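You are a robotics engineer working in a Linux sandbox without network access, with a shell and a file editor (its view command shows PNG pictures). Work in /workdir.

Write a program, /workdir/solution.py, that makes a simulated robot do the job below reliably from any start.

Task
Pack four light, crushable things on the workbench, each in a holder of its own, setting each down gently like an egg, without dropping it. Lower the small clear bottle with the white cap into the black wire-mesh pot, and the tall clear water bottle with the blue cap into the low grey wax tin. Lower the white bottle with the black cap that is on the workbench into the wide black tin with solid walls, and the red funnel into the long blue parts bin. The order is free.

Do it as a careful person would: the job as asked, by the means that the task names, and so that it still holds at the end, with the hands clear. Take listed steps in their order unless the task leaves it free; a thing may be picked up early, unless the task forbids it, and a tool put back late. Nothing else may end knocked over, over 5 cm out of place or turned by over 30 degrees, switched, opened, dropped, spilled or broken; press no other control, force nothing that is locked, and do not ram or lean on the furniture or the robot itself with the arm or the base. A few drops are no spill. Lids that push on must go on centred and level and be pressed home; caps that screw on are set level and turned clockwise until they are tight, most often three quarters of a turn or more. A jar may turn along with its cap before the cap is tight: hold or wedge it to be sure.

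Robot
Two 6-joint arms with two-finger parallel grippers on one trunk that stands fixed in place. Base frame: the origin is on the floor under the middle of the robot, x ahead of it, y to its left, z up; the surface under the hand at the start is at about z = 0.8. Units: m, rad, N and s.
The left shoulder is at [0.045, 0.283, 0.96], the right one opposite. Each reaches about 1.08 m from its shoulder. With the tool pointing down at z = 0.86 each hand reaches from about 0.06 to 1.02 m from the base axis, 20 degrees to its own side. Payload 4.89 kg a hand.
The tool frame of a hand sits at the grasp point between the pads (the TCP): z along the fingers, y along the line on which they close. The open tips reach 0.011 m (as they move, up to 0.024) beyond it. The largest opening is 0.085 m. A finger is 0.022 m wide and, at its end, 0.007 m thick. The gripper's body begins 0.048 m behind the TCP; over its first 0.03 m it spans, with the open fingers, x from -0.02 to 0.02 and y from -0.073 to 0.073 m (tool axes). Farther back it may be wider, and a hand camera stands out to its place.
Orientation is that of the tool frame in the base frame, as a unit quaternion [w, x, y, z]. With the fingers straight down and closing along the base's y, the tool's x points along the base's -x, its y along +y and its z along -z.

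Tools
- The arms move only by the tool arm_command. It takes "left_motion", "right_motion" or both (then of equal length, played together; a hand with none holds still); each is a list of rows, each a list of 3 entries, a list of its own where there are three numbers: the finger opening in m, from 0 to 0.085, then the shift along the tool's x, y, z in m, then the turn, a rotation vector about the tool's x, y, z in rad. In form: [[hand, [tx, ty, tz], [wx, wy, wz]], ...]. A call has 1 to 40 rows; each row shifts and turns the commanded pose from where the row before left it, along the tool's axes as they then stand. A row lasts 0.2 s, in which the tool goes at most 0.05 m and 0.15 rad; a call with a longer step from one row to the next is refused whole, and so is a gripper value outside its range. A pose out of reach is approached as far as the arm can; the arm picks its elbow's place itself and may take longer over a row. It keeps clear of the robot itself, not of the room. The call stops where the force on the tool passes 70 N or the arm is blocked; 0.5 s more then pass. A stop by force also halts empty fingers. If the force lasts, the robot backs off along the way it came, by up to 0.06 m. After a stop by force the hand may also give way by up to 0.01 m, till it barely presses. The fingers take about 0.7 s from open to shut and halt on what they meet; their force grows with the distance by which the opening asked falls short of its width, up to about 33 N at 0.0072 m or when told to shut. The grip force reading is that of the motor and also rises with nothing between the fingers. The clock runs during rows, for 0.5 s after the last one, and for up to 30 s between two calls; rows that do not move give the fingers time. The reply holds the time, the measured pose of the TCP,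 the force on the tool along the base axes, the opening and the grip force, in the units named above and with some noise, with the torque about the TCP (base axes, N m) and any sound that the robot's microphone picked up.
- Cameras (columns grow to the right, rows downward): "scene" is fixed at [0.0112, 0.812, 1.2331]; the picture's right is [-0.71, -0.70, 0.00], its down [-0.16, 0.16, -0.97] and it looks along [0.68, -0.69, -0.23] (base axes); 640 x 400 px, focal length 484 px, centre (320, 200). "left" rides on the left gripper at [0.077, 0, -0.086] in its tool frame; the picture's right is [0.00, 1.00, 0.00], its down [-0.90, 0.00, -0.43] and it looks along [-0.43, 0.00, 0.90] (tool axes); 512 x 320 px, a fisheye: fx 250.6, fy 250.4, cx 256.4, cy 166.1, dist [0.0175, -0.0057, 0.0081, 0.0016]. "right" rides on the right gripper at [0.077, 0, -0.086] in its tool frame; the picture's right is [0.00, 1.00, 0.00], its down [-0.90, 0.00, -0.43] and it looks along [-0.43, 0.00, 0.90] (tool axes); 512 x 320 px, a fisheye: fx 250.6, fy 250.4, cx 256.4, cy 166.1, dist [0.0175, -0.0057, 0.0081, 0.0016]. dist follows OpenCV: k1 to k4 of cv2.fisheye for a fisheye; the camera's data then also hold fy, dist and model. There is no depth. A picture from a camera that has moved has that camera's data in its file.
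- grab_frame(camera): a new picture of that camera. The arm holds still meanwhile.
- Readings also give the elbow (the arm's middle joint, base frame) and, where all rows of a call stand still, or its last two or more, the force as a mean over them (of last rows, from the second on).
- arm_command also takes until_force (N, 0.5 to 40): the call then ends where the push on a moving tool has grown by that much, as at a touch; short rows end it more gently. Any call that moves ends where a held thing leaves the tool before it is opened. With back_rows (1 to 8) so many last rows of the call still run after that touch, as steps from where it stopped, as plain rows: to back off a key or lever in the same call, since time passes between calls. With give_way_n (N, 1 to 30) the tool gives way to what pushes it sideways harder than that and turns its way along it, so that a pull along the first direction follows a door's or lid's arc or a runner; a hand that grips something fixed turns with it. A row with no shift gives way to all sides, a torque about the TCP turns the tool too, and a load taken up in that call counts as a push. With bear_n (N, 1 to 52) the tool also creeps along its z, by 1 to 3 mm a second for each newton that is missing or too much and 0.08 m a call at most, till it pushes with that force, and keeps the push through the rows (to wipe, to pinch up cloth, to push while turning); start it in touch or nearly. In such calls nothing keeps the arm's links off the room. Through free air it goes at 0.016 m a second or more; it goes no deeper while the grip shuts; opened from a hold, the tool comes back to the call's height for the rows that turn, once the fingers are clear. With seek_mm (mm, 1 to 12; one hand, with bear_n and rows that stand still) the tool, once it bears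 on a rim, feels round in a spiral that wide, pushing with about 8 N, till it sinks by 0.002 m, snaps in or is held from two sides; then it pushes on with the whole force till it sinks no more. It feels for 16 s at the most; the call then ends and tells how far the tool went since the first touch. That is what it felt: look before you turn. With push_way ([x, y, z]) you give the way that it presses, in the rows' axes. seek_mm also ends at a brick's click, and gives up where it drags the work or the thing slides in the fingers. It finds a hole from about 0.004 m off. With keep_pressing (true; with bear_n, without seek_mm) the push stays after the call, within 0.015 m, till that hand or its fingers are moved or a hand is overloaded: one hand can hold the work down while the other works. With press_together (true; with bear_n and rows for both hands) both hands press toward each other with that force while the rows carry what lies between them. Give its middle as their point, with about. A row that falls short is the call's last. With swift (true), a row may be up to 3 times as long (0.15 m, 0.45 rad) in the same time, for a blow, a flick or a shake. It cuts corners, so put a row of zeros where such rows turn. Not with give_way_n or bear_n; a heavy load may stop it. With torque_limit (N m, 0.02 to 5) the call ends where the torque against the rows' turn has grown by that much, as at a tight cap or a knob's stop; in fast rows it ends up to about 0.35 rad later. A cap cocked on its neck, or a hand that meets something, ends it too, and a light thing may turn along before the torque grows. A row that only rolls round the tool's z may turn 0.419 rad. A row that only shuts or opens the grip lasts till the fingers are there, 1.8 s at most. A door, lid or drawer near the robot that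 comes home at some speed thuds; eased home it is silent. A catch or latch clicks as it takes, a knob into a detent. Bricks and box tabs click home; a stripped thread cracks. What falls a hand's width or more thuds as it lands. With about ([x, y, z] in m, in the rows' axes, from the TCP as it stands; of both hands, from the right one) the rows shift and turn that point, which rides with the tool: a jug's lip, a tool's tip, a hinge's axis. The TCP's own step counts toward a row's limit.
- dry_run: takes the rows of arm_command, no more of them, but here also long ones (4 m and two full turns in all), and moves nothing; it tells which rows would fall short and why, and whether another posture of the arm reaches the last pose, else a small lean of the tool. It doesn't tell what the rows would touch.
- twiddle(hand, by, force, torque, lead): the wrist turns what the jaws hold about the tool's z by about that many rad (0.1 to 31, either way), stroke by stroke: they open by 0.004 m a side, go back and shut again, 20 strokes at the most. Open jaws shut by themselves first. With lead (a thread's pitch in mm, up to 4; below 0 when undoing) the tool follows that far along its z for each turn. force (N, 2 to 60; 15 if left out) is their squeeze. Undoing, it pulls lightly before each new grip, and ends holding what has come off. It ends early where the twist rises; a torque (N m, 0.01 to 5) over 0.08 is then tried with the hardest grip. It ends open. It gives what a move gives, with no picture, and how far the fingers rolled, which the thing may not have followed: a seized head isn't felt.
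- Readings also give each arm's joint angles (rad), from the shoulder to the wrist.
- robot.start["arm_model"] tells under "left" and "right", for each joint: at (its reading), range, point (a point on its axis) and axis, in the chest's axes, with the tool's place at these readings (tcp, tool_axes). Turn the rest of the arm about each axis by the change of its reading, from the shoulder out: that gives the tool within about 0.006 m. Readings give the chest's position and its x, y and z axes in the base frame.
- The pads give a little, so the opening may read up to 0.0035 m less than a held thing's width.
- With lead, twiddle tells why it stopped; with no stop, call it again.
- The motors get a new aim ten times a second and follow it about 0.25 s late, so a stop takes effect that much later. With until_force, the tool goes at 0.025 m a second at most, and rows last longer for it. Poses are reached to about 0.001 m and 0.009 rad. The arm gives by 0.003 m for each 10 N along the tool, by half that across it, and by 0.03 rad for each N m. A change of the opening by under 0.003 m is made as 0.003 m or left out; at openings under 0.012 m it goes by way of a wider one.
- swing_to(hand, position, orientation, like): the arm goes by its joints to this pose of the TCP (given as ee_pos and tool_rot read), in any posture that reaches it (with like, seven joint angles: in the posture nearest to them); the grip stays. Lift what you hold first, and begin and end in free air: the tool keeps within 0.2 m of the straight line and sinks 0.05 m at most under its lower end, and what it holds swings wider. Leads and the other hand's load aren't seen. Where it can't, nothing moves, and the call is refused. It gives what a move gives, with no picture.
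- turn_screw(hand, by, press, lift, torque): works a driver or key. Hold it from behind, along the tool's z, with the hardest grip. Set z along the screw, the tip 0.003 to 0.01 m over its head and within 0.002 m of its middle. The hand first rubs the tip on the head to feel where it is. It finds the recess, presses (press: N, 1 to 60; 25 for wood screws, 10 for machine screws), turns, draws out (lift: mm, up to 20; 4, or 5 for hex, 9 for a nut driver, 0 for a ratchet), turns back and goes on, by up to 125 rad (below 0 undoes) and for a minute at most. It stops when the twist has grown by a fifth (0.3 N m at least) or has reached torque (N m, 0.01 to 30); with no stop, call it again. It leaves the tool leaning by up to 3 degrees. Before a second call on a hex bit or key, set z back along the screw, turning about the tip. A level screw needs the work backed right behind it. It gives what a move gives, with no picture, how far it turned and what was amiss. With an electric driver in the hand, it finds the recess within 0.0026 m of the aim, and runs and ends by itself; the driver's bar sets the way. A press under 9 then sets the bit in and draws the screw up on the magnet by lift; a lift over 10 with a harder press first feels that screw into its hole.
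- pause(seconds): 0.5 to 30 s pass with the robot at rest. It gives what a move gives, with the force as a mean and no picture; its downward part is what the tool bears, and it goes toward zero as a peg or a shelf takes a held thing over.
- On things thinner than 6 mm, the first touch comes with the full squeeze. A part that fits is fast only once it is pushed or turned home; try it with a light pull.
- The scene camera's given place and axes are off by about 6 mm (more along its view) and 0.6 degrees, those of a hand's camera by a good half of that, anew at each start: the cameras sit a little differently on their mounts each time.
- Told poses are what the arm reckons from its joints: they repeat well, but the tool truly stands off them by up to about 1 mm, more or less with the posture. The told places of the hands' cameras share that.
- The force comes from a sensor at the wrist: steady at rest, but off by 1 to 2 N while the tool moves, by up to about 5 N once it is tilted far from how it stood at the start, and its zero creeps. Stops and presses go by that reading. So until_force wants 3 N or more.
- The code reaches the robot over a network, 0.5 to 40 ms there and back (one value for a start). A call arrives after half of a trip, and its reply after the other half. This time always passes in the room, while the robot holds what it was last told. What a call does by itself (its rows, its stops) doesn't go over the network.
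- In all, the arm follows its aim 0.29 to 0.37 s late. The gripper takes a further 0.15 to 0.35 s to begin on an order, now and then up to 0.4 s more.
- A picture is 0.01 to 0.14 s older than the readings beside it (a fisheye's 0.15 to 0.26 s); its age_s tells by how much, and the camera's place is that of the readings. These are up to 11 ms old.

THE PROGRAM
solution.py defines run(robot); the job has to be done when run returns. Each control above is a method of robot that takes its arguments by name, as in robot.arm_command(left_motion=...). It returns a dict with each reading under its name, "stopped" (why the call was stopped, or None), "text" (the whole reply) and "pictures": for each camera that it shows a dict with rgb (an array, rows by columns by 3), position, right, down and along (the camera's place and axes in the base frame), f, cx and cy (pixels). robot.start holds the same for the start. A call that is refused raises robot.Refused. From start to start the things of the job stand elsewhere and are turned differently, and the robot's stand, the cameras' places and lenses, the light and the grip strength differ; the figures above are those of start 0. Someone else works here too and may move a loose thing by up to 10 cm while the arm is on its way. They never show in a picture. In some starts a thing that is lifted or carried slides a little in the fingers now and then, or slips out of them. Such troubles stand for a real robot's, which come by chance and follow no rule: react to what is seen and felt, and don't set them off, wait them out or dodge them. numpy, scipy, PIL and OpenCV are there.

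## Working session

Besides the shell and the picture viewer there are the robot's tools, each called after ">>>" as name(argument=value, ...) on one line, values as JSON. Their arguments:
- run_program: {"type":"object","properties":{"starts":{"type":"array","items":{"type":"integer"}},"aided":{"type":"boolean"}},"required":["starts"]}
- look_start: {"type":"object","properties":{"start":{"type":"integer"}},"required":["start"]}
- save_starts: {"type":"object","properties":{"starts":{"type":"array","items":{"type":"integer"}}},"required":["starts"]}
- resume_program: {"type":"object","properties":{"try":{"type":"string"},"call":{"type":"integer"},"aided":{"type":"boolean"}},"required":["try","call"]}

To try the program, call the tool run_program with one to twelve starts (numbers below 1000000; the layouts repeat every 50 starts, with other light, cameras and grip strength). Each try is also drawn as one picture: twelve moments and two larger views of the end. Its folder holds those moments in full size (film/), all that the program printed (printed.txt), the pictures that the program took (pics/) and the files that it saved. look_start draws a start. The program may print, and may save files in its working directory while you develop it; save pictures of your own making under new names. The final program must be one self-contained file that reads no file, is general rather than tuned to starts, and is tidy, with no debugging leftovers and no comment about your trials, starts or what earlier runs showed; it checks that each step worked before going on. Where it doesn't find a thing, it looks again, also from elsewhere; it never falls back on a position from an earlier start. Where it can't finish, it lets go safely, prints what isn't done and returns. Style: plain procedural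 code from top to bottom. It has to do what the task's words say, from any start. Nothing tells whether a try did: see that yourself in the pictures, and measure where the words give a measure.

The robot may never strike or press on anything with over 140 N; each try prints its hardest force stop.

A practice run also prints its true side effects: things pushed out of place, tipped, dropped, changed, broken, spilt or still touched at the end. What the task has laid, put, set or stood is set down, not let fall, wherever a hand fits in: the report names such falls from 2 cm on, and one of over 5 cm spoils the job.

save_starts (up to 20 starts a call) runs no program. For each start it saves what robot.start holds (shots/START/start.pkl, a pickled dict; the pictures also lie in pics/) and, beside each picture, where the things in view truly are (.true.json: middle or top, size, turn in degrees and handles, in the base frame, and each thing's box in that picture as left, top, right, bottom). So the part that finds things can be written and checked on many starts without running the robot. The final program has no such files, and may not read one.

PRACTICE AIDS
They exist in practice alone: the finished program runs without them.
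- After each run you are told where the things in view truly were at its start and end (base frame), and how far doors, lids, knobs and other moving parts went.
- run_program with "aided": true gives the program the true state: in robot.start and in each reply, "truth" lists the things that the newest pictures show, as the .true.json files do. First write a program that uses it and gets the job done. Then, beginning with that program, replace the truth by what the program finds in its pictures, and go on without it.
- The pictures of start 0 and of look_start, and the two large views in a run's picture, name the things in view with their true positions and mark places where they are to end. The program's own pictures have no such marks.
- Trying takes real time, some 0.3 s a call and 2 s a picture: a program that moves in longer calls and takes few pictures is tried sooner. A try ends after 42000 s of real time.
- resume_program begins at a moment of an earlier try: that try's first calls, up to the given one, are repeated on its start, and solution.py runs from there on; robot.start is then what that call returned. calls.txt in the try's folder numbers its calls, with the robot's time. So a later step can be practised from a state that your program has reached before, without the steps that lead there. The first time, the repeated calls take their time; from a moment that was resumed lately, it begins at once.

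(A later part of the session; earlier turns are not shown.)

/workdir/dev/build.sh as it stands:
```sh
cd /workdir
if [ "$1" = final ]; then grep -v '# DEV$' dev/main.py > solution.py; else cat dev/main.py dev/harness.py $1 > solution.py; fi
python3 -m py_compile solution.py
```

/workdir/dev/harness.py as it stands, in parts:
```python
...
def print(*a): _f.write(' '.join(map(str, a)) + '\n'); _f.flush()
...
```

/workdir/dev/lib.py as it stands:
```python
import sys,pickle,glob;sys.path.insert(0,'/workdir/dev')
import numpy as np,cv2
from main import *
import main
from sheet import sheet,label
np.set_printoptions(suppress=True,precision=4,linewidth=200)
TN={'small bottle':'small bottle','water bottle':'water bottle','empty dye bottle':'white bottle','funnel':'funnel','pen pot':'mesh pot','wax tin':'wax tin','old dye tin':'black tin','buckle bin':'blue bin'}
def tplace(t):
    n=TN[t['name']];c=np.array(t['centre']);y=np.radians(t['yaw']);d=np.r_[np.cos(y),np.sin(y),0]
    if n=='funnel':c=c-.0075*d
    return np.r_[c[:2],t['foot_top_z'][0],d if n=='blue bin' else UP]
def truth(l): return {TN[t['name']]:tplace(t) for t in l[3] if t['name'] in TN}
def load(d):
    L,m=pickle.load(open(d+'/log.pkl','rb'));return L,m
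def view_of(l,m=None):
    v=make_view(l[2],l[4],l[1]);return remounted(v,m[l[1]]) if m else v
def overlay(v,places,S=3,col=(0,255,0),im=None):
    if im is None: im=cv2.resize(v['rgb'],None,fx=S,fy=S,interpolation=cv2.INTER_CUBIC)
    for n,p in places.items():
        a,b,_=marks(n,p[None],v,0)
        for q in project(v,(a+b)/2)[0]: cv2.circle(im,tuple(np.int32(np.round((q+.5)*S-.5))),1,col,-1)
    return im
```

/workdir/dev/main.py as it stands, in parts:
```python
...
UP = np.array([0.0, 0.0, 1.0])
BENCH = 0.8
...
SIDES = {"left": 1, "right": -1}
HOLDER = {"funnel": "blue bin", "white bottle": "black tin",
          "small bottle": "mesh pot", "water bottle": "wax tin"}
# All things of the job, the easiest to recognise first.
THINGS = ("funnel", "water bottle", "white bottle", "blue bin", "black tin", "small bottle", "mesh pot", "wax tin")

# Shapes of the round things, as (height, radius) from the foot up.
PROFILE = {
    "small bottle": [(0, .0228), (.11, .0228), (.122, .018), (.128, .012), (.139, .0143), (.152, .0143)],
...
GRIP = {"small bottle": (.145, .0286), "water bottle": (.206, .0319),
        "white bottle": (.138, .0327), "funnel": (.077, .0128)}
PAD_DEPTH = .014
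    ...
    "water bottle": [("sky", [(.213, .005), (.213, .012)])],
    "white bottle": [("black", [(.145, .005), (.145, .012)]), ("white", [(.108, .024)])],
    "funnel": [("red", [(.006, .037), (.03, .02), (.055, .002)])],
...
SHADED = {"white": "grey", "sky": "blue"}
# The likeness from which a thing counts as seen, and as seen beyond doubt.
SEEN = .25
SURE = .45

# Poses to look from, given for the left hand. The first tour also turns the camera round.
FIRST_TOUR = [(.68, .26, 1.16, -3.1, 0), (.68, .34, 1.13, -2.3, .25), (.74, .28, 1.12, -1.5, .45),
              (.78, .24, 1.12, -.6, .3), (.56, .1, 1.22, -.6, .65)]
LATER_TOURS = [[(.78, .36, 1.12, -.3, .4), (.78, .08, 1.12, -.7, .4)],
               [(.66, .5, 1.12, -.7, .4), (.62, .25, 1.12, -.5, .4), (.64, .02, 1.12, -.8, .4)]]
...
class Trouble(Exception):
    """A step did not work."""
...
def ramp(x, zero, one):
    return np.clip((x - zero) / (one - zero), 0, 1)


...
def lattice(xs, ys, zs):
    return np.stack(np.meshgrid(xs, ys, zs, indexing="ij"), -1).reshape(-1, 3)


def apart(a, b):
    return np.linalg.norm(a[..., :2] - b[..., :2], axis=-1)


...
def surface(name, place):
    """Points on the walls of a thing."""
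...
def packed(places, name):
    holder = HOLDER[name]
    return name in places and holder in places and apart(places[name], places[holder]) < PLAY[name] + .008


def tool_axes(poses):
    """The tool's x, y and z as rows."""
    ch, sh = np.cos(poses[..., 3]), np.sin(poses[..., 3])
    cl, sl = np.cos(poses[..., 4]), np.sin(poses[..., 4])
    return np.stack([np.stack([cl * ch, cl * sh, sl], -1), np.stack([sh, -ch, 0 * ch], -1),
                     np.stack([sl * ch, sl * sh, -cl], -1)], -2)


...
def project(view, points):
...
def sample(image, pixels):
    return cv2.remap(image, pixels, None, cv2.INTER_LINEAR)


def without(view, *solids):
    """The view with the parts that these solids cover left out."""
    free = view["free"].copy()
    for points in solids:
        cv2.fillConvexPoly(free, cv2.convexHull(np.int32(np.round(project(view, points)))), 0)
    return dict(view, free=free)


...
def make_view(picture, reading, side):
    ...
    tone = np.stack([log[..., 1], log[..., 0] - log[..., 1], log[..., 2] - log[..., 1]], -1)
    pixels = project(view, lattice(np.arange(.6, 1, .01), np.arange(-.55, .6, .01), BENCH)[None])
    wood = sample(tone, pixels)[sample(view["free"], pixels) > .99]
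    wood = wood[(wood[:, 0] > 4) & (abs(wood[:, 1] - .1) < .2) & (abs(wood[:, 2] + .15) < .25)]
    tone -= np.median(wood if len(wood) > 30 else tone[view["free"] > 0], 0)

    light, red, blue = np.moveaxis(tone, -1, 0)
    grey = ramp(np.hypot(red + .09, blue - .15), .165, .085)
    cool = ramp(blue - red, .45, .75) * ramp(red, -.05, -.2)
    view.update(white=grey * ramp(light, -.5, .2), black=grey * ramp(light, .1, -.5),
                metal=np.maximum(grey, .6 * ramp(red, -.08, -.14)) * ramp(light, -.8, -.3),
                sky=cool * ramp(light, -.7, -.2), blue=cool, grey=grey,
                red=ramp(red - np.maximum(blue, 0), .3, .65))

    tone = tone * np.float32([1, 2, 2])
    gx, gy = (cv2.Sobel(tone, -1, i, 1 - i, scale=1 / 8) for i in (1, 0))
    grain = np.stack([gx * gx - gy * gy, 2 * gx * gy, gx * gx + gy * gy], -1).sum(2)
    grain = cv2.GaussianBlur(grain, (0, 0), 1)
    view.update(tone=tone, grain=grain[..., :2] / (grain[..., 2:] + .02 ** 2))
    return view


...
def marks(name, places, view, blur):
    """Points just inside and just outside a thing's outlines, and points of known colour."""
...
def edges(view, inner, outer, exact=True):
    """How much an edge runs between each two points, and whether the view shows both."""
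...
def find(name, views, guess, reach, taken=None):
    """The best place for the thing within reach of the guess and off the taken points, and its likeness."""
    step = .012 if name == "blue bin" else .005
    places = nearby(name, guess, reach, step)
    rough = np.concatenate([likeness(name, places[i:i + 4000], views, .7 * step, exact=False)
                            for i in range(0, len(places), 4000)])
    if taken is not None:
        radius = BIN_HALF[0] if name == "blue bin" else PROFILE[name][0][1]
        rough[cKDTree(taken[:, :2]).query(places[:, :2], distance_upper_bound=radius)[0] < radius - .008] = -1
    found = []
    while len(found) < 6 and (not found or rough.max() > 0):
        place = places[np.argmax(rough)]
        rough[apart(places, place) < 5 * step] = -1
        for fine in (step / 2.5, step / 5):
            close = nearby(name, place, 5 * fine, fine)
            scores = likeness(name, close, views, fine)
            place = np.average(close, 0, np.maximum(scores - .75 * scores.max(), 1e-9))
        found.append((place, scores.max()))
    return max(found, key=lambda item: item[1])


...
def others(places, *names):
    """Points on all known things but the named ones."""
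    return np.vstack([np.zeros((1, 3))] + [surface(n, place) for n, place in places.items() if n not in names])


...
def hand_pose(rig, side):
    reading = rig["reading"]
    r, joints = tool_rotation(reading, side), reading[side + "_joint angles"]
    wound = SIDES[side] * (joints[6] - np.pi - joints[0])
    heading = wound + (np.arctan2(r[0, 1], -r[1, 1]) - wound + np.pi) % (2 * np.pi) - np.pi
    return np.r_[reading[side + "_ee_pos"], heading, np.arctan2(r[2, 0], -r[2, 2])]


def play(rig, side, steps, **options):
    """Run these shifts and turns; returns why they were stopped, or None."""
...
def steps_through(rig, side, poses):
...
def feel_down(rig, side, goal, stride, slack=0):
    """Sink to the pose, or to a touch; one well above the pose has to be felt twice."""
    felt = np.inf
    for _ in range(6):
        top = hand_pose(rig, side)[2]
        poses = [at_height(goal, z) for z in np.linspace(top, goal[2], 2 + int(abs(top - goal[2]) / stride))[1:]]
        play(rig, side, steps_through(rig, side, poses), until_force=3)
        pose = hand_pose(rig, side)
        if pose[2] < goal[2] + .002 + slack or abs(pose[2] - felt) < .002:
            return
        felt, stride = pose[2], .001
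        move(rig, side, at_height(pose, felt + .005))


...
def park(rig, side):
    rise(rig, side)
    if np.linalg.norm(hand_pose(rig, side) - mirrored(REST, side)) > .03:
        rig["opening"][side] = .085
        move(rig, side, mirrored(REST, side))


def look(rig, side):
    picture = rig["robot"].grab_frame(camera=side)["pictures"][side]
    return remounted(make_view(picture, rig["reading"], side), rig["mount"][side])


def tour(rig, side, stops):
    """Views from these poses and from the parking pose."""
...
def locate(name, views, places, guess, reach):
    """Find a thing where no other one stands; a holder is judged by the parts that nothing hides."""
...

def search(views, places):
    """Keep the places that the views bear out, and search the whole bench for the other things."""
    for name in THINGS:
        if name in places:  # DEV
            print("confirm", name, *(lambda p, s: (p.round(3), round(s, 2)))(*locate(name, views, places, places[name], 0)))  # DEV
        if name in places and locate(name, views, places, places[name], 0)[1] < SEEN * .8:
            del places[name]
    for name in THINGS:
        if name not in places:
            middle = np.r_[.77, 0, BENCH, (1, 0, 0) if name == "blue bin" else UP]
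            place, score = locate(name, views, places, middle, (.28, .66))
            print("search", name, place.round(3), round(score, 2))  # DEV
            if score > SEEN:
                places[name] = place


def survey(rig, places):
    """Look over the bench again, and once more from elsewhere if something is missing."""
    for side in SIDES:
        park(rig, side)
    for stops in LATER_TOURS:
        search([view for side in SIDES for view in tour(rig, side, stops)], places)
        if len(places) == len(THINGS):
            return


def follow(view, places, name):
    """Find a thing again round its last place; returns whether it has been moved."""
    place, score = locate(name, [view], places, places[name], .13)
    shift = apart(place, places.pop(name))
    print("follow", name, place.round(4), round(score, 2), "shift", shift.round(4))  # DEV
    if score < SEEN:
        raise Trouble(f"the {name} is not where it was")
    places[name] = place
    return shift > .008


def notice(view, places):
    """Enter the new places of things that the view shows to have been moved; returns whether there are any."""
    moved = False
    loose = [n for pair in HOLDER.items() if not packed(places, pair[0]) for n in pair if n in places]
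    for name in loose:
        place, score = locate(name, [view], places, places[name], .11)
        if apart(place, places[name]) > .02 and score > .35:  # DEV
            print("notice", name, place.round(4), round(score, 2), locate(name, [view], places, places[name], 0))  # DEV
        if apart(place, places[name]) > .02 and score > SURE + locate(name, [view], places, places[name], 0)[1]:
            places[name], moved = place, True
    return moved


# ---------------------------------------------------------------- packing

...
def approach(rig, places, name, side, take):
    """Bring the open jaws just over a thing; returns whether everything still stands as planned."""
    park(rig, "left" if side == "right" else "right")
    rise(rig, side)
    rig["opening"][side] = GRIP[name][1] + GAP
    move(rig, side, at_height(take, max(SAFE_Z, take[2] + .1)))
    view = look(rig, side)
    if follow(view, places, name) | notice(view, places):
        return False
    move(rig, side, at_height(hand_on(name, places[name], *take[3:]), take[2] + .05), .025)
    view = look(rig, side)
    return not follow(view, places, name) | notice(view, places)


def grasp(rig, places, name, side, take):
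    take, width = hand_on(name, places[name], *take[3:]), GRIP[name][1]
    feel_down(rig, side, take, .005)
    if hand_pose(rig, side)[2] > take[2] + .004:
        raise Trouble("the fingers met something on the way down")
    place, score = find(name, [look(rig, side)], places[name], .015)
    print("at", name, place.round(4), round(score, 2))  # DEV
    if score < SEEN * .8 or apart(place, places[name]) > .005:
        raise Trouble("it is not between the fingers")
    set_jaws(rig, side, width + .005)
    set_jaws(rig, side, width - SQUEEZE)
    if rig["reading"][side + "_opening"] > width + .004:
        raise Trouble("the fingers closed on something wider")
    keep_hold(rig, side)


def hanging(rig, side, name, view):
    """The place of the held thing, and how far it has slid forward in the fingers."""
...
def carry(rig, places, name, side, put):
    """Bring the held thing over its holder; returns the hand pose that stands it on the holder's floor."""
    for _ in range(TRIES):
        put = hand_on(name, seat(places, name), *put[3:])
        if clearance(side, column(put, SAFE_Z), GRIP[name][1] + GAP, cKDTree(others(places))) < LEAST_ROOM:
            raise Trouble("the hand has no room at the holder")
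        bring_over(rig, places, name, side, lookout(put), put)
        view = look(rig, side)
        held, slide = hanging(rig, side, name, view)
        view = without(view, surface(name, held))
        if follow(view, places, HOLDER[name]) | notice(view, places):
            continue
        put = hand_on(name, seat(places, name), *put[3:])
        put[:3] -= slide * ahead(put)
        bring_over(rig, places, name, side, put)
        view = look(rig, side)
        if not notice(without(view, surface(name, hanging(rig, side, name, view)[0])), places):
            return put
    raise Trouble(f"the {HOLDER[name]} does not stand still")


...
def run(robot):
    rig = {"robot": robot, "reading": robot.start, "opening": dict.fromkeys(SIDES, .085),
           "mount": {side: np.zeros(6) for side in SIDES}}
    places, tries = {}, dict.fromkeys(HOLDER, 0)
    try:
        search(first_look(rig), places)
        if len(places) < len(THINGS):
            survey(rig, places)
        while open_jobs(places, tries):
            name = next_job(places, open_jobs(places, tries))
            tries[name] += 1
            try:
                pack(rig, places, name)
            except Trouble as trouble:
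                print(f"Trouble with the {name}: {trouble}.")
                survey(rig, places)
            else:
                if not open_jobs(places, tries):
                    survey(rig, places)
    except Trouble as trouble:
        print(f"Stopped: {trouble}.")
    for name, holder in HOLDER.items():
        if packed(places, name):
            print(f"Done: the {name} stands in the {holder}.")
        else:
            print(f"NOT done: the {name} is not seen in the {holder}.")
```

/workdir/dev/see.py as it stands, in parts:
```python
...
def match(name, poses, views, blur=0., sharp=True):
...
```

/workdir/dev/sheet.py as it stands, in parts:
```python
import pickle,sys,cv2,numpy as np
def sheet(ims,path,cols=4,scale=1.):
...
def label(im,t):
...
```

View /workdir/dev/m.png

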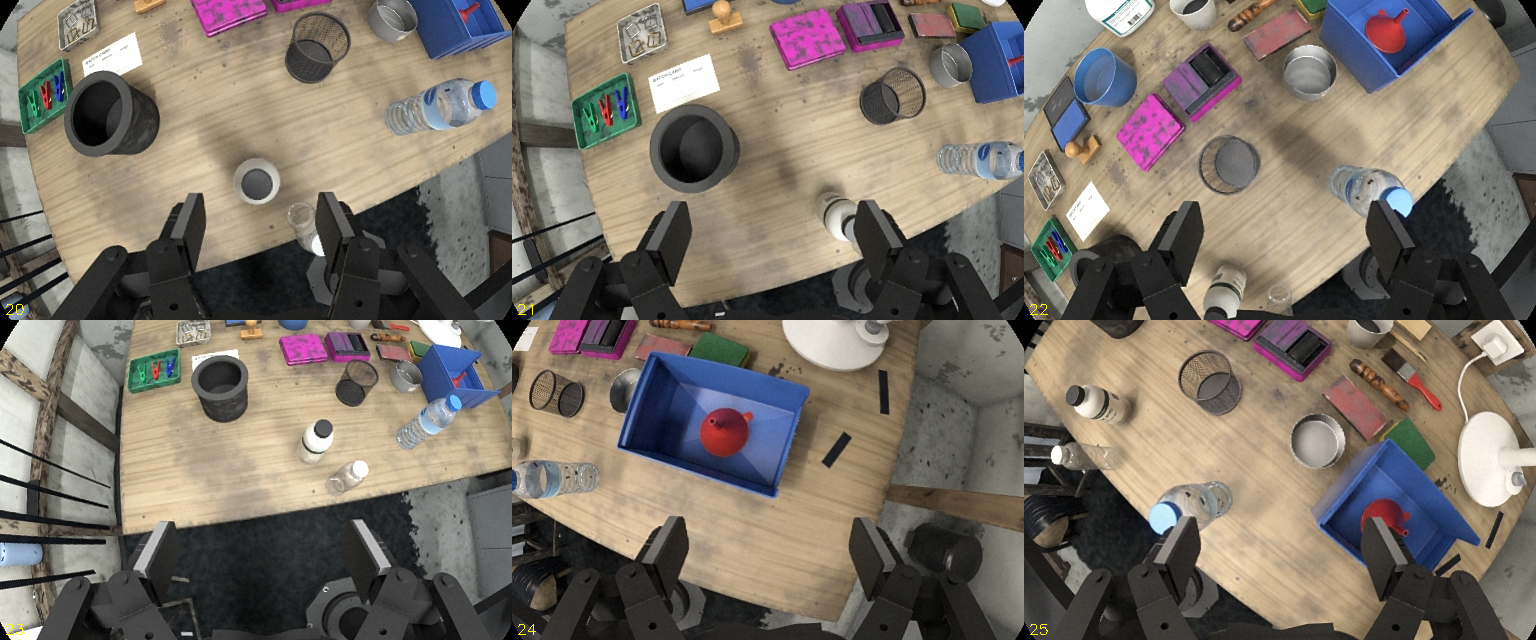

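```bash
cd /workdir && python3 - <<'E'
s=open('dev/main.py').read()
def rep(old,new):
    global s
    assert s.count(old)==1,old
    s=s.replace(old,new)
def between(a,b,new):
    global s
    i=s.index(a);j=s.index(b,i) if b else len(s)
    s=s[:i]+new+s[j:]
between('LATER_TOURS =','REST =','''CHECK_TOUR = [(.78, .36, 1.12, -.3, .4), (.78, .08, 1.12, -.7, .4)]
SEARCH_TOUR = [(.64, .5, 1.12, -.7, .4), (.6, .27, 1.12, -.5, .4), (.6, .06, 1.12, -.8, .4)]
''')
rep('''        rough[cKDTree(taken[:, :2]).query(places[:, :2], distance_upper_bound=radius)[0] < radius - .008] = -1''',
'''        rough[cKDTree(taken[:, :2]).query(places[:, :2], distance_upper_bound=radius)[0] < .85 * radius] = -1''')
between('def search(','def follow(','''def search(views, places):
    """Search the bench, as far as the hands reach, for the things that have no place."""
    for name in THINGS:
        if name not in places:
            middle = np.r_[.76, 0, BENCH, (1, 0, 0) if name == "blue bin" else UP]
            place, score = locate(name, views, places, middle, (.26, .66))
            print("search", name, place.round(3), round(score, 2))  # DEV
            if score > SEEN:
                places[name] = place


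def survey(rig, places):
    """Look over the bench again, and from more poses for what is not seen in its place."""
    for side in SIDES:
        park(rig, side)
    views = [view for side in SIDES for view in tour(rig, side, CHECK_TOUR)]
    for name in THINGS:
        if name in places:  # DEV
            print("confirm", name, *(lambda p, s: (p.round(3), round(s, 2)))(*locate(name, views, places, places[name], 0)))  # DEV
        if name in places and locate(name, views, places, places[name], 0)[1] < STILL_THERE:
            del places[name]
    if len(places) < len(THINGS):
        search(views + [view for side in SIDES for view in tour(rig, side, SEARCH_TOUR)], places)


''')
between('def notice(','# ---------------------------------------------------------------- packing','''def in_sight(view, places):
    """The things, not yet packed or filled, whose places the view shows whole."""
    names = []
    for name in [n for pair in HOLDER.items() if not packed(places, pair[0]) for n in pair if n in places]:
        clear = without(view, *(surface(n, places[n]) for n in HOLDER if n in places and n != name))
        if edges(clear, *marks(name, places[name][None], view, 0)[:2])[1].all():
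            names.append(name)
    return names


def notice(view, places, names):
    """Enter the new places of named things that are clearly seen elsewhere; returns whether there are any."""
    moved = False
    for name in names:
        place, score = locate(name, [view], places, places[name], .11)
        if apart(place, places[name]) > .02 and score > .25 + locate(name, [view], places, places[name], 0)[1]:  # DEV
            print("notice", name, place.round(4), round(score, 2), locate(name, [view], places, places[name], 0))  # DEV
        if apart(place, places[name]) > .02 and score > SURE + locate(name, [view], places, places[name], 0)[1]:
            places[name], moved = place, True
    return moved


def changed(view, places, name):
    """Whether the named thing, which has to be seen, or any other one has been moved."""
    moved = follow(view, places, name)
    return notice(view, places, in_sight(view, places)) or moved


''')
rep('''    view = look(rig, side)
    if follow(view, places, name) | notice(view, places):
''','''    if changed(look(rig, side), places, name):
''')
rep('''    view = look(rig, side)
    return not follow(view, places, name) | notice(view, places)
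''','''    return not changed(look(rig, side), places, name)
''')
rep('''        view = without(view, surface(name, held))
        if follow(view, places, HOLDER[name]) | notice(view, places):
''','''        if changed(without(view, surface(name, held)), places, HOLDER[name]):
''')
rep('''        if not notice(without(view, surface(name, hanging(rig, side, name, view)[0])), places):
''','''        held, _ = hanging(rig, side, name, view)
        if not notice(without(view, surface(name, held)), places, [HOLDER[name]]):
''')
rep('''# The likeness from which a thing counts as seen, and as seen beyond doubt.
''','''# The likeness from which a thing counts as still in its place, as seen, and as seen beyond doubt.
STILL_THERE = .2
''')
rep('score < SEEN * .8 or','score < STILL_THERE or')
rep('''                print(f"Trouble with the {name}: {trouble}.")
''','''                print(f"Trouble with the {name}: {trouble}.")
                places = {n: place for n, place in places.items() if n not in (name, HOLDER[name])}
''')
rep('''        play(rig, side, steps_through(rig, side, poses), until_force=3)
        pose = hand_pose(rig, side)
        if pose[2] < goal[2] + .002 + slack or''','''        stopped = play(rig, side, steps_through(rig, side, [*poses, goal, goal]), until_force=3)
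        pose = hand_pose(rig, side)
        if not stopped or pose[2] < goal[2] + .002 + slack or''')
open('dev/main.py','w').write(s)
E
sh dev/build.sh
cat > dev/replay.py <<'E'
"""false-alarm margins of notice on logged runs, using the places that the traces name"""
import sys,re;sys.path.insert(0,'/workdir/dev')
from lib import *
from multiprocessing import Pool
cv2.setNumThreads(1)
def one(d):
    L,m=load(d);P={};out=[];pend=None
    def flush():
        if pend is None:return
        l=L[pend];w,n=l[0];Q=dict(P);v=view_of(l,m);names=None
        if 'carry' in w:
            Q.pop(n,None);h=hand_pose({'reading':l[4]},l[1]);foot=np.r_[h[:3]+PAD_DEPTH*tool_axes(h)[2]-GRIP[n][0]*UP,UP];v=without(v,surface(n,foot))
            if apart(foot,Q[HOLDER[n]])<.03:names=[HOLDER[n]]
        for k in names or in_sight(v,Q):
            p,s=locate(k,[v],Q,Q[k],.11);o=locate(k,[v],Q,Q[k],0)[1]
            out.append((round(float(s-o),2) if apart(p,Q[k])>.02 else -1,round(float(s),2),k,d[14:],pend))
    for ln in open(d+'/trace.txt'):
        w=ln.split()
        if ln.startswith('  #'):
            flush();pend=int(w[2]) if w[1]=='pic' and re.search('approach|carry',ln) else None
        mm=re.match(r'(search|follow|after) ([a-z ]+) \[(.*?)\] ([\d.]+)',ln)
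        if mm and float(mm[4])>.25 and float(mm[3].split()[0])<1.04:P[mm[2]]=np.array(mm[3].split(),float)
    return out
R=sorted(sum(Pool(2).map(one,sorted(sum((glob.glob('/workdir/runs/%s_*'%a) for a in sys.argv[1:]),[]))),[]))[::-1]
print(len(R),*R[:10],sep='\n')
E
time OMP_NUM_THREADS=1 OPENBLAS_NUM_THREADS=1 python3 dev/replay.py 006 007 008 011
```

```text
765
(0.11, 0.11, 'wax tin', '007_start17', 28)
(0.07, 0.07, 'wax tin', '006_start8', 30)
(0.06, 0.14, 'wax tin', '011_start400016', 73)
(0.04, 0.42, 'small bottle', '011_start2504', 13)
(0.04, 0.04, 'wax tin', '011_start999959', 34)
(0.03, 0.03, 'wax tin', '011_start59', 34)
(0.02, 0.08, 'wax tin', '011_start61', 34)
(-1, 0.99, 'blue bin', '011_start57', 16)
(-1, 0.99, 'blue bin', '008_start53', 16)
(-1, 0.98, 'blue bin', '011_start999959', 16)
real	0m23.612s
user	0m39.959s
sys	0m3.214s
```

```bash
cd /workdir && python3 - <<'E'
s=open('dev/main.py').read()
def rep(old,new):
    global s
    assert s.count(old)==1,old
    s=s.replace(old,new)
rep('''    place, score = locate(name, [view], places, places[name], .13)
    shift =''','''    near, far = (locate(name, [view], places, places[name], reach) for reach in (0, .13))
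    place, score = near if near[1] > max(SEEN, far[1] - .15) and apart(near[0], far[0]) > .02 else far
    shift =''')
open('dev/main.py','w').write(s)
E
cat > dev/x_forget.py <<'E'
_pack = pack
def pack(rig, places, name):
    places.clear(); survey(rig, places)
    _pack(rig, places, name)
    if all(packed(places, n) for n in HOLDER): places.clear()
E
sh dev/build.sh dev/x_forget.py
```

```text
(no output)
```

>>> run_program(starts=[400016,57,117], aided=true)

```text
start 400016: the program ran to its end; ended at 573 s after 244 calls; force stops 0; side effects: none; picture: runs/012_start400016/film.png
truly, at the start (base frame, m): empty dye bottle middle [0.694, 0.274, 0.871], turned -28.0 degrees; old dye tin middle [0.855, 0.447, 0.856], turned -124.0 degrees; small bottle middle [0.609, 0.229, 0.874], turned 64.0 degrees; pen pot middle [0.845, 0.123, 0.849], turned 143.0 degrees; water bottle middle [0.7, 0.002, 0.905], turned 80.0 degrees; wax tin middle [0.882, -0.067, 0.825], turned -76.0 degrees; funnel middle [0.652, -0.244, 0.847], turned -34.0 degrees; buckle bin middle [0.86, -0.25, 0.862], turned 0.0 degrees; bottle cap middle [0.609, 0.229, 0.945], turned 64.0 degrees; dye bottle cap middle [0.694, 0.274, 0.938], turned -28.0 degrees; bottle cap middle [0.7, 0.002, 1.006], turned 80.0 degrees
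truly, at the end (base frame, m): empty dye bottle middle [0.856, 0.447, 0.875], turned -13.0 degrees; old dye tin middle [0.855, 0.447, 0.856], turned -124.0 degrees; small bottle middle [0.847, 0.123, 0.878], turned 63.0 degrees; pen pot middle [0.845, 0.123, 0.849], turned 143.0 degrees; water bottle middle [0.883, -0.065, 0.909], turned 70.0 degrees; wax tin middle [0.882, -0.067, 0.825], turned -75.0 degrees; funnel middle [0.866, -0.258, 0.851], turned -40.0 degrees; buckle bin middle [0.86, -0.25, 0.863], turned 0.0 degrees; dye bottle cap middle [0.856, 0.447, 0.942], turned -13.0 degrees
truly, parts that move: roller box flap turns from 0 (shut) to 115 (open) degrees: -0 at the start, -0 to -0 on the way, -0 at the end; dye roller turns from 0 (shut) to 360 (open) degrees: -0 at the start, -0 to -0 on the way, -0 at the end; desk fan vanes turns from 0 (shut) to 180 (open) degrees: 0 at the start, 0 to 0 on the way, 0 at the end; peg jaw turns from 0 (shut) to 27 (open) degrees: -0 at the start, -0 to -0 on the way, -0 at the end; peg jaw turns from 0 (shut) to 27 (open) degrees: -0 at the start, -0 to -0 on the way, -0 at the end; peg jaw turns from 0 (shut) to 27 (open) degrees: -0 at the start, -0 to -0 on the way, -0 at the end; spray bottle trigger turns from 0 (shut) to 20 (open) degrees: -0 at the start, -0 to -0 on the way, -0 at the end

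start 57: the program ran to its end; ended at 577 s after 244 calls; force stops 0; side effects: none; picture: runs/012_start57/film.png
truly, at the start (base frame, m): empty dye bottle middle [0.612, 0.284, 0.871], turned -161.0 degrees; old dye tin middle [0.851, 0.174, 0.856], turned 178.0 degrees; small bottle middle [0.636, 0.103, 0.874], turned 18.0 degrees; pen pot middle [0.88, 0.05, 0.849], turned 0.0 degrees; water bottle middle [0.713, -0.051, 0.905], turned -4.0 degrees; wax tin middle [0.846, -0.073, 0.825], turned 94.0 degrees; funnel middle [0.725, -0.158, 0.847], turned 9.0 degrees; buckle bin middle [0.86, -0.35, 0.862], turned 0.0 degrees; bottle cap middle [0.636, 0.103, 0.945], turned 18.0 degrees; dye bottle cap middle [0.612, 0.284, 0.938], turned -161.0 degrees; bottle cap middle [0.713, -0.051, 1.006], turned -4.0 degrees
truly, at the end (base frame, m): empty dye bottle middle [0.853, 0.175, 0.875], turned -164.0 degrees; old dye tin middle [0.851, 0.174, 0.856], turned 178.0 degrees; small bottle middle [0.881, 0.05, 0.878], turned 23.0 degrees; pen pot middle [0.88, 0.05, 0.849], turned 0.0 degrees; water bottle middle [0.846, -0.072, 0.909], turned -9.0 degrees; wax tin middle [0.846, -0.073, 0.825], turned 94.0 degrees; funnel middle [0.867, -0.353, 0.851], turned -7.0 degrees; buckle bin middle [0.86, -0.35, 0.863], turned 0.0 degrees
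truly, parts that move: peg jaw turns from 0 (shut) to 27 (open) degrees: -0 at the start, -0 to -0 on the way, -0 at the end; roller box flap turns from 0 (shut) to 115 (open) degrees: -0 at the start, -0 to -0 on the way, -0 at the end; dye roller turns from 0 (shut) to 360 (open) degrees: -0 at the start, -0 to -0 on the way, -0 at the end; peg jaw turns from 0 (shut) to 27 (open) degrees: -0 at the start, -0 to -0 on the way, -0 at the end; peg jaw turns from 0 (shut) to 27 (open) degrees: -0 at the start, -0 to -0 on the way, -0 at the end; desk fan vanes turns from 0 (shut) to 180 (open) degrees: 0 at the start, 0 to 0 on the way, 0 at the end

start 117: the program ran to its end; ended at 596 s after 245 calls; force stops 0; side effects: none; picture: runs/012_start117/film.png
truly, at the start (base frame, m): empty dye bottle middle [0.667, 0.136, 0.871], turned -153.0 degrees; old dye tin middle [0.934, 0.374, 0.856], turned 4.0 degrees; small bottle middle [0.78, 0.013, 0.874], turned -141.0 degrees; pen pot middle [0.896, 0.111, 0.849], turned 5.0 degrees; water bottle middle [0.769, 0.137, 0.905], turned -75.0 degrees; wax tin middle [0.906, -0.032, 0.825], turned -130.0 degrees; funnel middle [0.663, -0.186, 0.847], turned 107.0 degrees; buckle bin middle [0.899, -0.273, 0.862], turned -5.0 degrees; dye bottle cap middle [0.667, 0.136, 0.938], turned -153.0 degrees; bottle cap middle [0.769, 0.137, 1.006], turned -75.0 degrees; bottle cap middle [0.78, 0.013, 0.945], turned -141.0 degrees
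truly, at the end (base frame, m): empty dye bottle middle [0.938, 0.375, 0.875], turned -130.0 degrees; old dye tin middle [0.934, 0.374, 0.856], turned 4.0 degrees; small bottle middle [0.899, 0.112, 0.878], turned -132.0 degrees; pen pot middle [0.896, 0.111, 0.849], turned 5.0 degrees; water bottle middle [0.907, -0.033, 0.909], turned -89.0 degrees; wax tin middle [0.906, -0.032, 0.825], turned -130.0 degrees; funnel middle [0.899, -0.267, 0.851], turned 96.0 degrees; buckle bin middle [0.899, -0.273, 0.863], turned -5.0 degrees
truly, parts that move: roller box flap turns from 0 (shut) to 115 (open) degrees: -0 at the start, -0 to -0 on the way, -0 at the end; peg jaw turns from 0 (shut) to 27 (open) degrees: -0 at the start, -0 to -0 on the way, -0 at the end; dye roller turns from 0 (shut) to 360 (open) degrees: -0 at the start, -0 to -0 on the way, -0 at the end; desk fan vanes turns from 0 (shut) to 180 (open) degrees: 0 at the start, 0 to 0 on the way, 0 at the end; peg jaw turns from 0 (shut) to 27 (open) degrees: -0 at the start, -0 to -0 on the way, -0 at the end; peg jaw turns from 0 (shut) to 27 (open) degrees: -0 at the start, -0 to -0 on the way, -0 at the end; spray bottle trigger turns from 0 (shut) to 20 (open) degrees: -0 at the start, -0 to -0 on the way, -0 at the end
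```

```bash
cd /workdir && sh dev/build.sh; python3 dev/rep.py 012; cat > dev/margins.py <<'E'
"""true and best false score of each whole-bench search"""
import sys,re;sys.path.insert(0,'/workdir/dev')
from lib import *
from multiprocessing import Pool
cv2.setNumThreads(1)
def one(d):
    L,m=load(d);out=[];pics=[];P={}
    for ln in open(d+'/trace.txt'):
        w=ln.split()
        if ln.startswith('  #') and w[1]=='pic':pics.append(int(w[2]));P={};V=None
        mm=re.match(r'search ([a-z ]+) \[(.*?)\] ([\d.]+)',ln)
        if mm:
            n=mm[1];p=np.array(mm[2].split(),float);V=V or [view_of(L[i],m) for i in pics[-12:]]
            C=V if n in HOLDER else [without(v,*(surface(a,P[a]) for a in HOLDER if a in P)) for v in V]
            tk=np.vstack([others(P,*(a for a in HOLDER if HOLDER[a]==n)),p[:3]+lattice(np.arange(-.02,.021,.005),np.arange(-.02,.021,.005),0)])
            q,f=find(n,C,np.r_[.76,0,BENCH,(1,0,0) if n=='blue bin' else UP],(.26,.66),tk);P[n]=p
            out.append((n,float(mm[3]),round(float(f),2),q[:2].round(2),d[14:],pics[-1]))
    return out
R=sum(Pool(2).map(one,sorted(sum((glob.glob('/workdir/runs/%s_*'%a) for a in sys.argv[1:]),[]))),[])
for n in THINGS:
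    r=sorted([x for x in R if x[0]==n],key=lambda x:x[1]-x[2]);print(n,len(r),'min',min(x[1] for x in r),*['%s/%s %s %s:%s |'%x[1:] for x in r[:2]])
E
time OMP_NUM_THREADS=1 OPENBLAS_NUM_THREADS=1 python3 dev/margins.py 012
```

```text
012_start57
    cpu 118.161789652
    search white bottle err 1.4 sc 0.31
    search white bottle err 1.4 sc 0.29
    search white bottle err 1.4 sc 0.29
012_start117
    cpu 109.304512836
    search funnel err 0.9 sc 0.29
    search funnel err 1.8 sc 0.29
    search white bottle err 5.4 sc 0.27
    search funnel err 1.0 sc 0.29
    search white bottle err 5.4 sc 0.29
    search funnel err 0.9 sc 0.3
    search white bottle err 5.4 sc 0.28
012_start400016
    cpu 113.228976665
    search wax tin err 0.0 sc 0.29
funnel 18 min 0.29 0.29/0.04 [1.03 0.55] 012_start117:45 | 0.29/0.04 [1.03 0.55] 012_start117:65 |
water bottle 18 min 0.62 0.65/0.32 [0.95 0.13] 012_start400016:45 | 0.63/0.28 [0.95 0.13] 012_start400016:105 |
white bottle 18 min 0.27 0.27/0.06 [0.92 0.41] 012_start117:65 | 0.28/0.06 [0.92 0.41] 012_start117:105 |
blue bin 18 min 0.59 0.6/0.31 [ 0.91 -0.21] 012_start117:25 | 0.59/0.29 [ 0.91 -0.22] 012_start117:45 |
black tin 18 min 0.6 0.6/0.11 [0.56 0.61] 012_start117:45 | 0.62/0.11 [0.52 0.59] 012_start117:25 |
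small bottle 18 min 0.41 0.41/0.21 [0.91 0.45] 012_start117:105 | 0.46/0.24 [ 1.02 -0.31] 012_start57:65 |
mesh pot 18 min 0.52 0.52/0.27 [0.83 0.17] 012_start57:25 | 0.53/0.28 [0.83 0.17] 012_start57:45 |
wax tin 18 min 0.29 0.29/0.14 [0.99 0.66] 012_start400016:105 | 0.35/0.14 [0.99 0.66] 012_start400016:65 |
real	3m0.438s
user	4m30.616s
sys	0m1.317s
```

```bash
cd /workdir && python3 -c "
import sys;sys.path.insert(0,'dev')
from lib import *
np.set_printoptions(precision=2)
L,m=load('runs/012_start57');n='white bottle';T={}
for l in L[:12]:T.update(truth(l))
ims=[]
for l in L[:6]:
    v=view_of(l,m);a,b,p=marks(n,T[n][None],v,.001);e,sh=edges(v,a,b)
    print('d %.2f edge %.2f shown %.2f'%(np.linalg.norm(v['eye']-T[n][:3]),e.mean(),sh.mean()),*['%s %.2f %s'%(c,sample(v[c],project(v,q)).mean(),sample(v['tone'],project(v,q)).mean((0,1))/[1,2,2]) for c,q in p])
    ims.append(v['rgb'])
sheet(ims,'dev/m.png',3,1)
"
```

```text
d 0.44 edge 0.88 shown 1.00 black 0.54 [-0.23 -0.11  0.22] white 0.95 [ 0.32 -0.09  0.14]
d 0.43 edge 0.74 shown 1.00 black 0.00 [ 0.25 -0.11  0.2 ] white 1.00 [ 0.48 -0.09  0.14]
d 0.45 edge 0.64 shown 0.05 black 0.27 [-0.06 -0.1   0.18] white 0.77 [ 0.08 -0.09  0.12]
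d 0.48 edge 0.94 shown 0.00 black 1.00 [-0.61 -0.11  0.2 ] white 0.54 [-0.13 -0.08  0.11]
d 0.57 edge 0.01 shown 0.00 black 0.95 [-1.17 -0.1   0.17] white 0.04 [-1.2  -0.1   0.15]
d 0.55 edge 0.91 shown 1.00 black 0.83 [-0.4  -0.11  0.21] white 0.78 [ 0.11 -0.09  0.15]
```

View /workdir/dev/m.png

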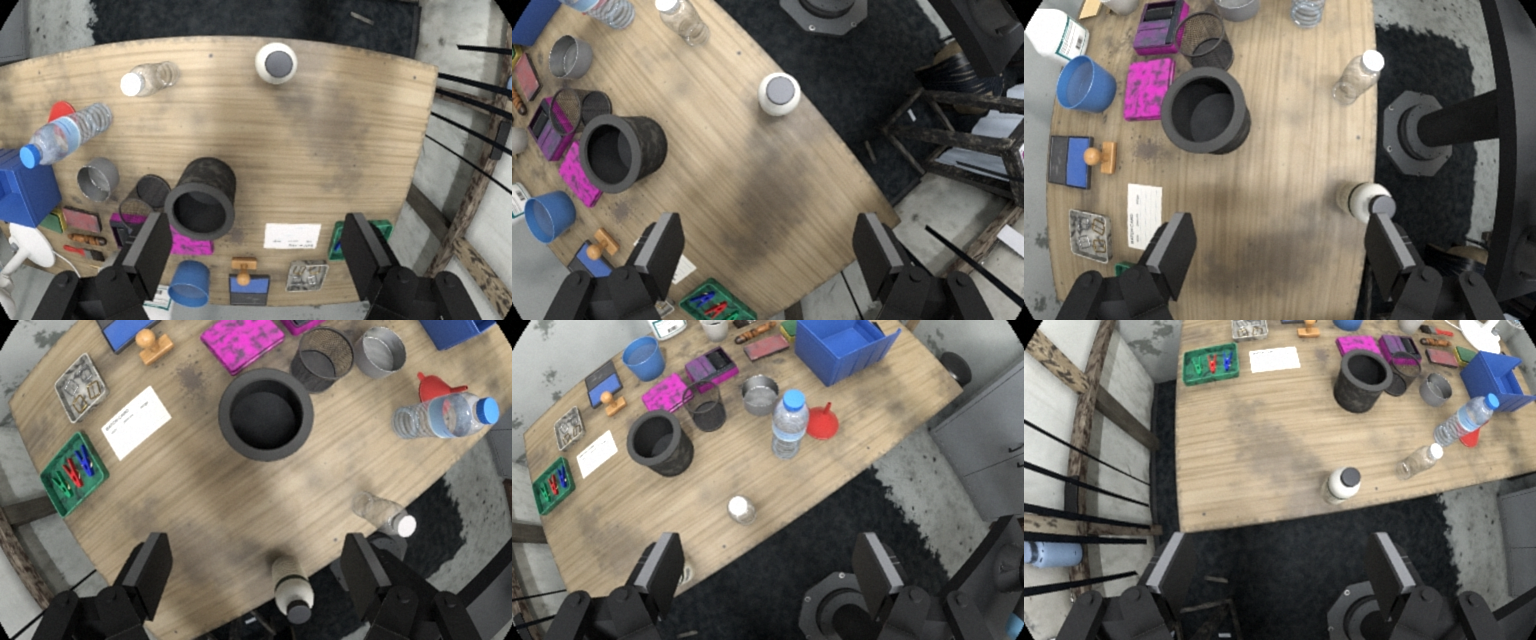

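```bash
cd /workdir && cat > dev/colours.py <<'E'
import sys,re;sys.path.insert(0,'/workdir/dev')
from lib import *
from multiprocessing import Pool
cv2.setNumThreads(1);np.set_printoptions(precision=2)
def one(d):
    L,m=load(d);P={};out=[]
    for ln in open(d+'/trace.txt'):
        mm=re.match(r'search ([a-z ]+) \[(.*?)\]',ln)
        if mm:P.setdefault(mm[1],np.array(mm[2].split(),float))
    for i,l in enumerate(L):
        w,n=l[0]
        if 'survey' in w:break
        if 'carry' in w:
            if n not in P: P.pop(HOLDER[n],None)
            P.pop(n,None)
        v=view_of(l,m)
        for k in in_sight(v,P):
            dist=np.linalg.norm(v['eye']-P[k][:3])
            if dist>.5 or apart(v['eye'],P[k])>.2 or ('carry' in w and k!=HOLDER[n]) or (k=='funnel' and i>12):continue
            a,b,p=marks(k,P[k][None],v,.002)
            c=np.int32(project(v,(a+b)/2)[0].mean(0));crop=cv2.getRectSubPix(v['rgb'],(110,110),tuple(map(float,c)))
            out.append(((k,'edge'),edges(v,a,b)[0].mean(),0,crop))
            for c,q in p:
                px=project(v,q);val=sample(v[c],px).mean()
                if c in SHADED: val=max(val,(ramp(np.linalg.norm(q-v['eye'],axis=-1),.26,.16)*sample(v[SHADED[c]],px)).mean())
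                out.append(((k,c),val,sample(v['tone'],px).mean((0,1))/[1,2,2],crop))
    return out
R={}
for o in Pool(2).map(one,sorted(sum((glob.glob('/workdir/runs/%s_*'%a) for a in sys.argv[1:]),[]))):
    for k,*x in o:R.setdefault(k,[]).append(x)
ims=[]
for k in sorted(R):
    r=sorted(R[k],key=lambda x:x[0]);print(k,len(r),np.percentile([x[0] for x in r],[0,2,10,50]),*([x[1] for x in r[:2]] if k[1]!='edge' else []))
    if r[0][0]<.5: ims+=[label(x[2],'%s %.2f'%(k[1],x[0])) for x in r[:5]]
sheet(ims,'dev/m.png',10,1.2)
E
OMP_NUM_THREADS=1 OPENBLAS_NUM_THREADS=1 python3 dev/colours.py 006 007 008 011
```

```text
('black tin', 'black') 46 [0.92 0.93 0.95 0.99] [-0.86 -0.09  0.14] [-1.1  -0.09  0.16]
('black tin', 'edge') 46 [0.57 0.69 0.76 0.83]
('blue bin', 'blue') 45 [0.7 0.7 0.7 0.8] [-0.6  -0.35  0.56] [-0.53 -0.37  0.58]
('blue bin', 'edge') 45 [0.67 0.67 0.71 0.81]
('funnel', 'edge') 105 [0.78 0.79 0.87 0.93]
('funnel', 'red') 105 [0.7  0.78 0.79 0.97] [-0.82  0.74  0.08] [-0.84  0.77  0.08]
('mesh pot', 'black') 93 [0.91 0.93 0.97 1.  ] [-0.48 -0.08  0.15] [-0.51 -0.08  0.16]
('mesh pot', 'edge') 93 [0.54 0.57 0.63 0.7 ]
('small bottle', 'edge') 161 [0.27 0.39 0.49 0.64]
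('small bottle', 'white') 161 [0.85 0.99 1.   1.  ] [ 0.4  -0.17  0.21] [ 0.32 -0.16  0.2 ]
('water bottle', 'edge') 115 [0.56 0.74 0.88 0.94]
('water bottle', 'sky') 115 [0.44 0.73 0.94 1.  ] [ 0.25 -0.32  0.26] [ 0.33 -0.35  0.25]
('wax tin', 'edge') 123 [0.47 0.51 0.61 0.71]
('wax tin', 'metal') 123 [0.47 0.55 0.65 0.77] [-0.6  -0.09  0.13] [-0.55 -0.09  0.13]
('white bottle', 'black') 131 [0.   0.05 0.52 0.94] [ 0.25 -0.11  0.2 ] [ 0.17 -0.11  0.19]
('white bottle', 'edge') 131 [0.64 0.7  0.81 0.92]
('white bottle', 'white') 131 [0.53 0.55 0.59 0.77] [-0.18 -0.09  0.12] [-0.18 -0.09  0.12]
```

View /workdir/dev/m.png

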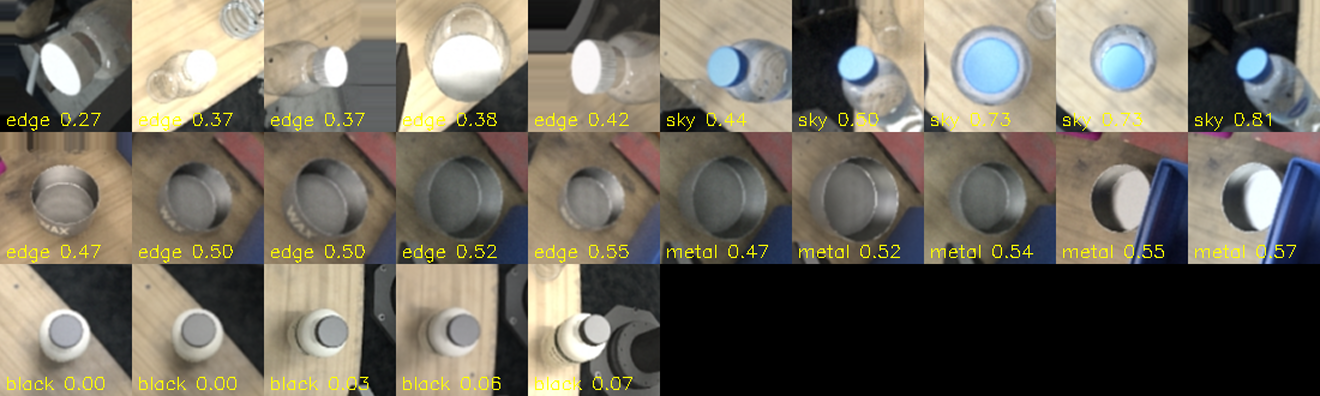

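```bash
cd /workdir && python3 - <<'E'
s=open('dev/main.py').read()
def rep(old,new):
    global s
    assert s.count(old)==1,old
    s=s.replace(old,new)
def between(a,b,new):
    global s
    i=s.index(a);j=s.index(b,i) if b else len(s)
    s=s[:i]+new+s[j:]
between('# All things of the job','\n# Shapes of','')
between('# The likeness from which','\n# Poses to look','''# All things of the job, the easiest to recognise first, with the likeness that a search asks of each.
THINGS = {"funnel": .18, "water bottle": .36, "white bottle": .2, "blue bin": .38,
          "black tin": .3, "small bottle": .28, "mesh pot": .36, "wax tin": .22}
# The likeness from which one view shows a thing still in its place, and from which it shows it elsewhere.
STILL_THERE = .15
SURE = .45
''')
rep('if score > SEEN:','if score > THINGS[name]:')
between('def follow(','def in_sight(','''def follow(view, places, name):
    """Find a thing again round its last place; returns whether it has been moved."""
    last = places[name]
    place, score = locate(name, [view], places, last, 0)
    elsewhere, best = locate(name, [view], places, last, .13)
    if best > SURE and (best > score + .15 or apart(place, elsewhere) < .02):
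        place, score = elsewhere, best
    print("follow", name, place.round(4), round(score, 2), "shift", apart(place, last).round(4))  # DEV
    if score < STILL_THERE:
        raise Trouble(f"the {name} is not where it was")
    places[name] = place
    return apart(place, last) > .008


''')
rep('''"white bottle": [("black", [(.145''','''"white bottle": [("glossy black", [(.145''')
between('    cool = ramp(','    tone = tone * np','''    cool = ramp(blue - red, .42, .68) * ramp(red, -.05, -.2)
    view.update({"grey": grey, "white": grey * ramp(light, -.5, .2), "black": grey * ramp(light, .1, -.5),
                 "glossy black": grey * ramp(light, 1.3, -.4),
                 "metal": np.maximum(grey, .6 * ramp(red, -.08, -.14)) * ramp(light, -1, -.4),
                 "blue": cool, "sky": cool * ramp(light, -.7, -.2), "red": ramp(red - np.maximum(blue, 0), .3, .65)})

''')
open('dev/main.py','w').write(s)
E
grep -n SEEN dev/main.py; sh dev/build.sh; sed -i "s/out.append((n,float(mm\[3\]),/out.append((n,round(float(find(n,C,p,0)[1]),2),/; s/    for ln in open(d+'\/trace.txt'):/    for ln in open(d+'\/trace.txt'):\n        if 'Trouble' in ln:break/" dev/margins.py; time OMP_NUM_THREADS=1 OPENBLAS_NUM_THREADS=1 python3 dev/margins.py 006 007 011;  OMP_NUM_THREADS=1 OPENBLAS_NUM_THREADS=1 python3 dev/replay.py 006 007 008 011 | head -4
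```

```text
funnel 24 min 0.68 0.68/0.14 [0.98 0.5 ] 011_start57:11 | 0.7/0.14 [0.98 0.5 ] 011_start31007:11 |
water bottle 24 min 0.68 0.68/0.15 [0.97 0.21] 007_start14:11 | 0.71/0.16 [0.97 0.2 ] 007_start15:11 |
white bottle 24 min 0.52 0.52/0.11 [0.61 0.24] 007_start18:11 | 0.57/0.1 [0.51 0.64] 011_start56:11 |
blue bin 24 min 0.64 0.72/0.45 [ 0.86 -0.18] 006_start10:11 | 0.68/0.36 [ 0.91 -0.22] 007_start17:11 |
black tin 24 min 0.67 0.71/0.17 [ 0.66 -0.67] 011_start999959:11 | 0.68/0.14 [ 0.64 -0.65] 007_start18:11 |
small bottle 24 min 0.46 0.53/0.23 [0.67 0.46] 007_start18:11 | 0.46/0.16 [0.55 0.58] 011_start56:11 |
mesh pot 24 min 0.52 0.52/0.26 [0.86 0.18] 011_start57:11 | 0.55/0.29 [0.86 0.17] 011_start31007:11 |
wax tin 24 min 0.42 0.42/0.16 [0.57 0.65] 011_start999959:11 | 0.43/0.16 [0.57 0.65] 011_start59:11 |
765
(0.11, 0.11, 'wax tin', '007_start17', 28)
(0.1, 0.19, 'wax tin', '011_start400016', 73)
(0.07, 0.07, 'wax tin', '006_start8', 30)
real	3m0.989s
user	5m49.541s
sys	0m8.285s
```

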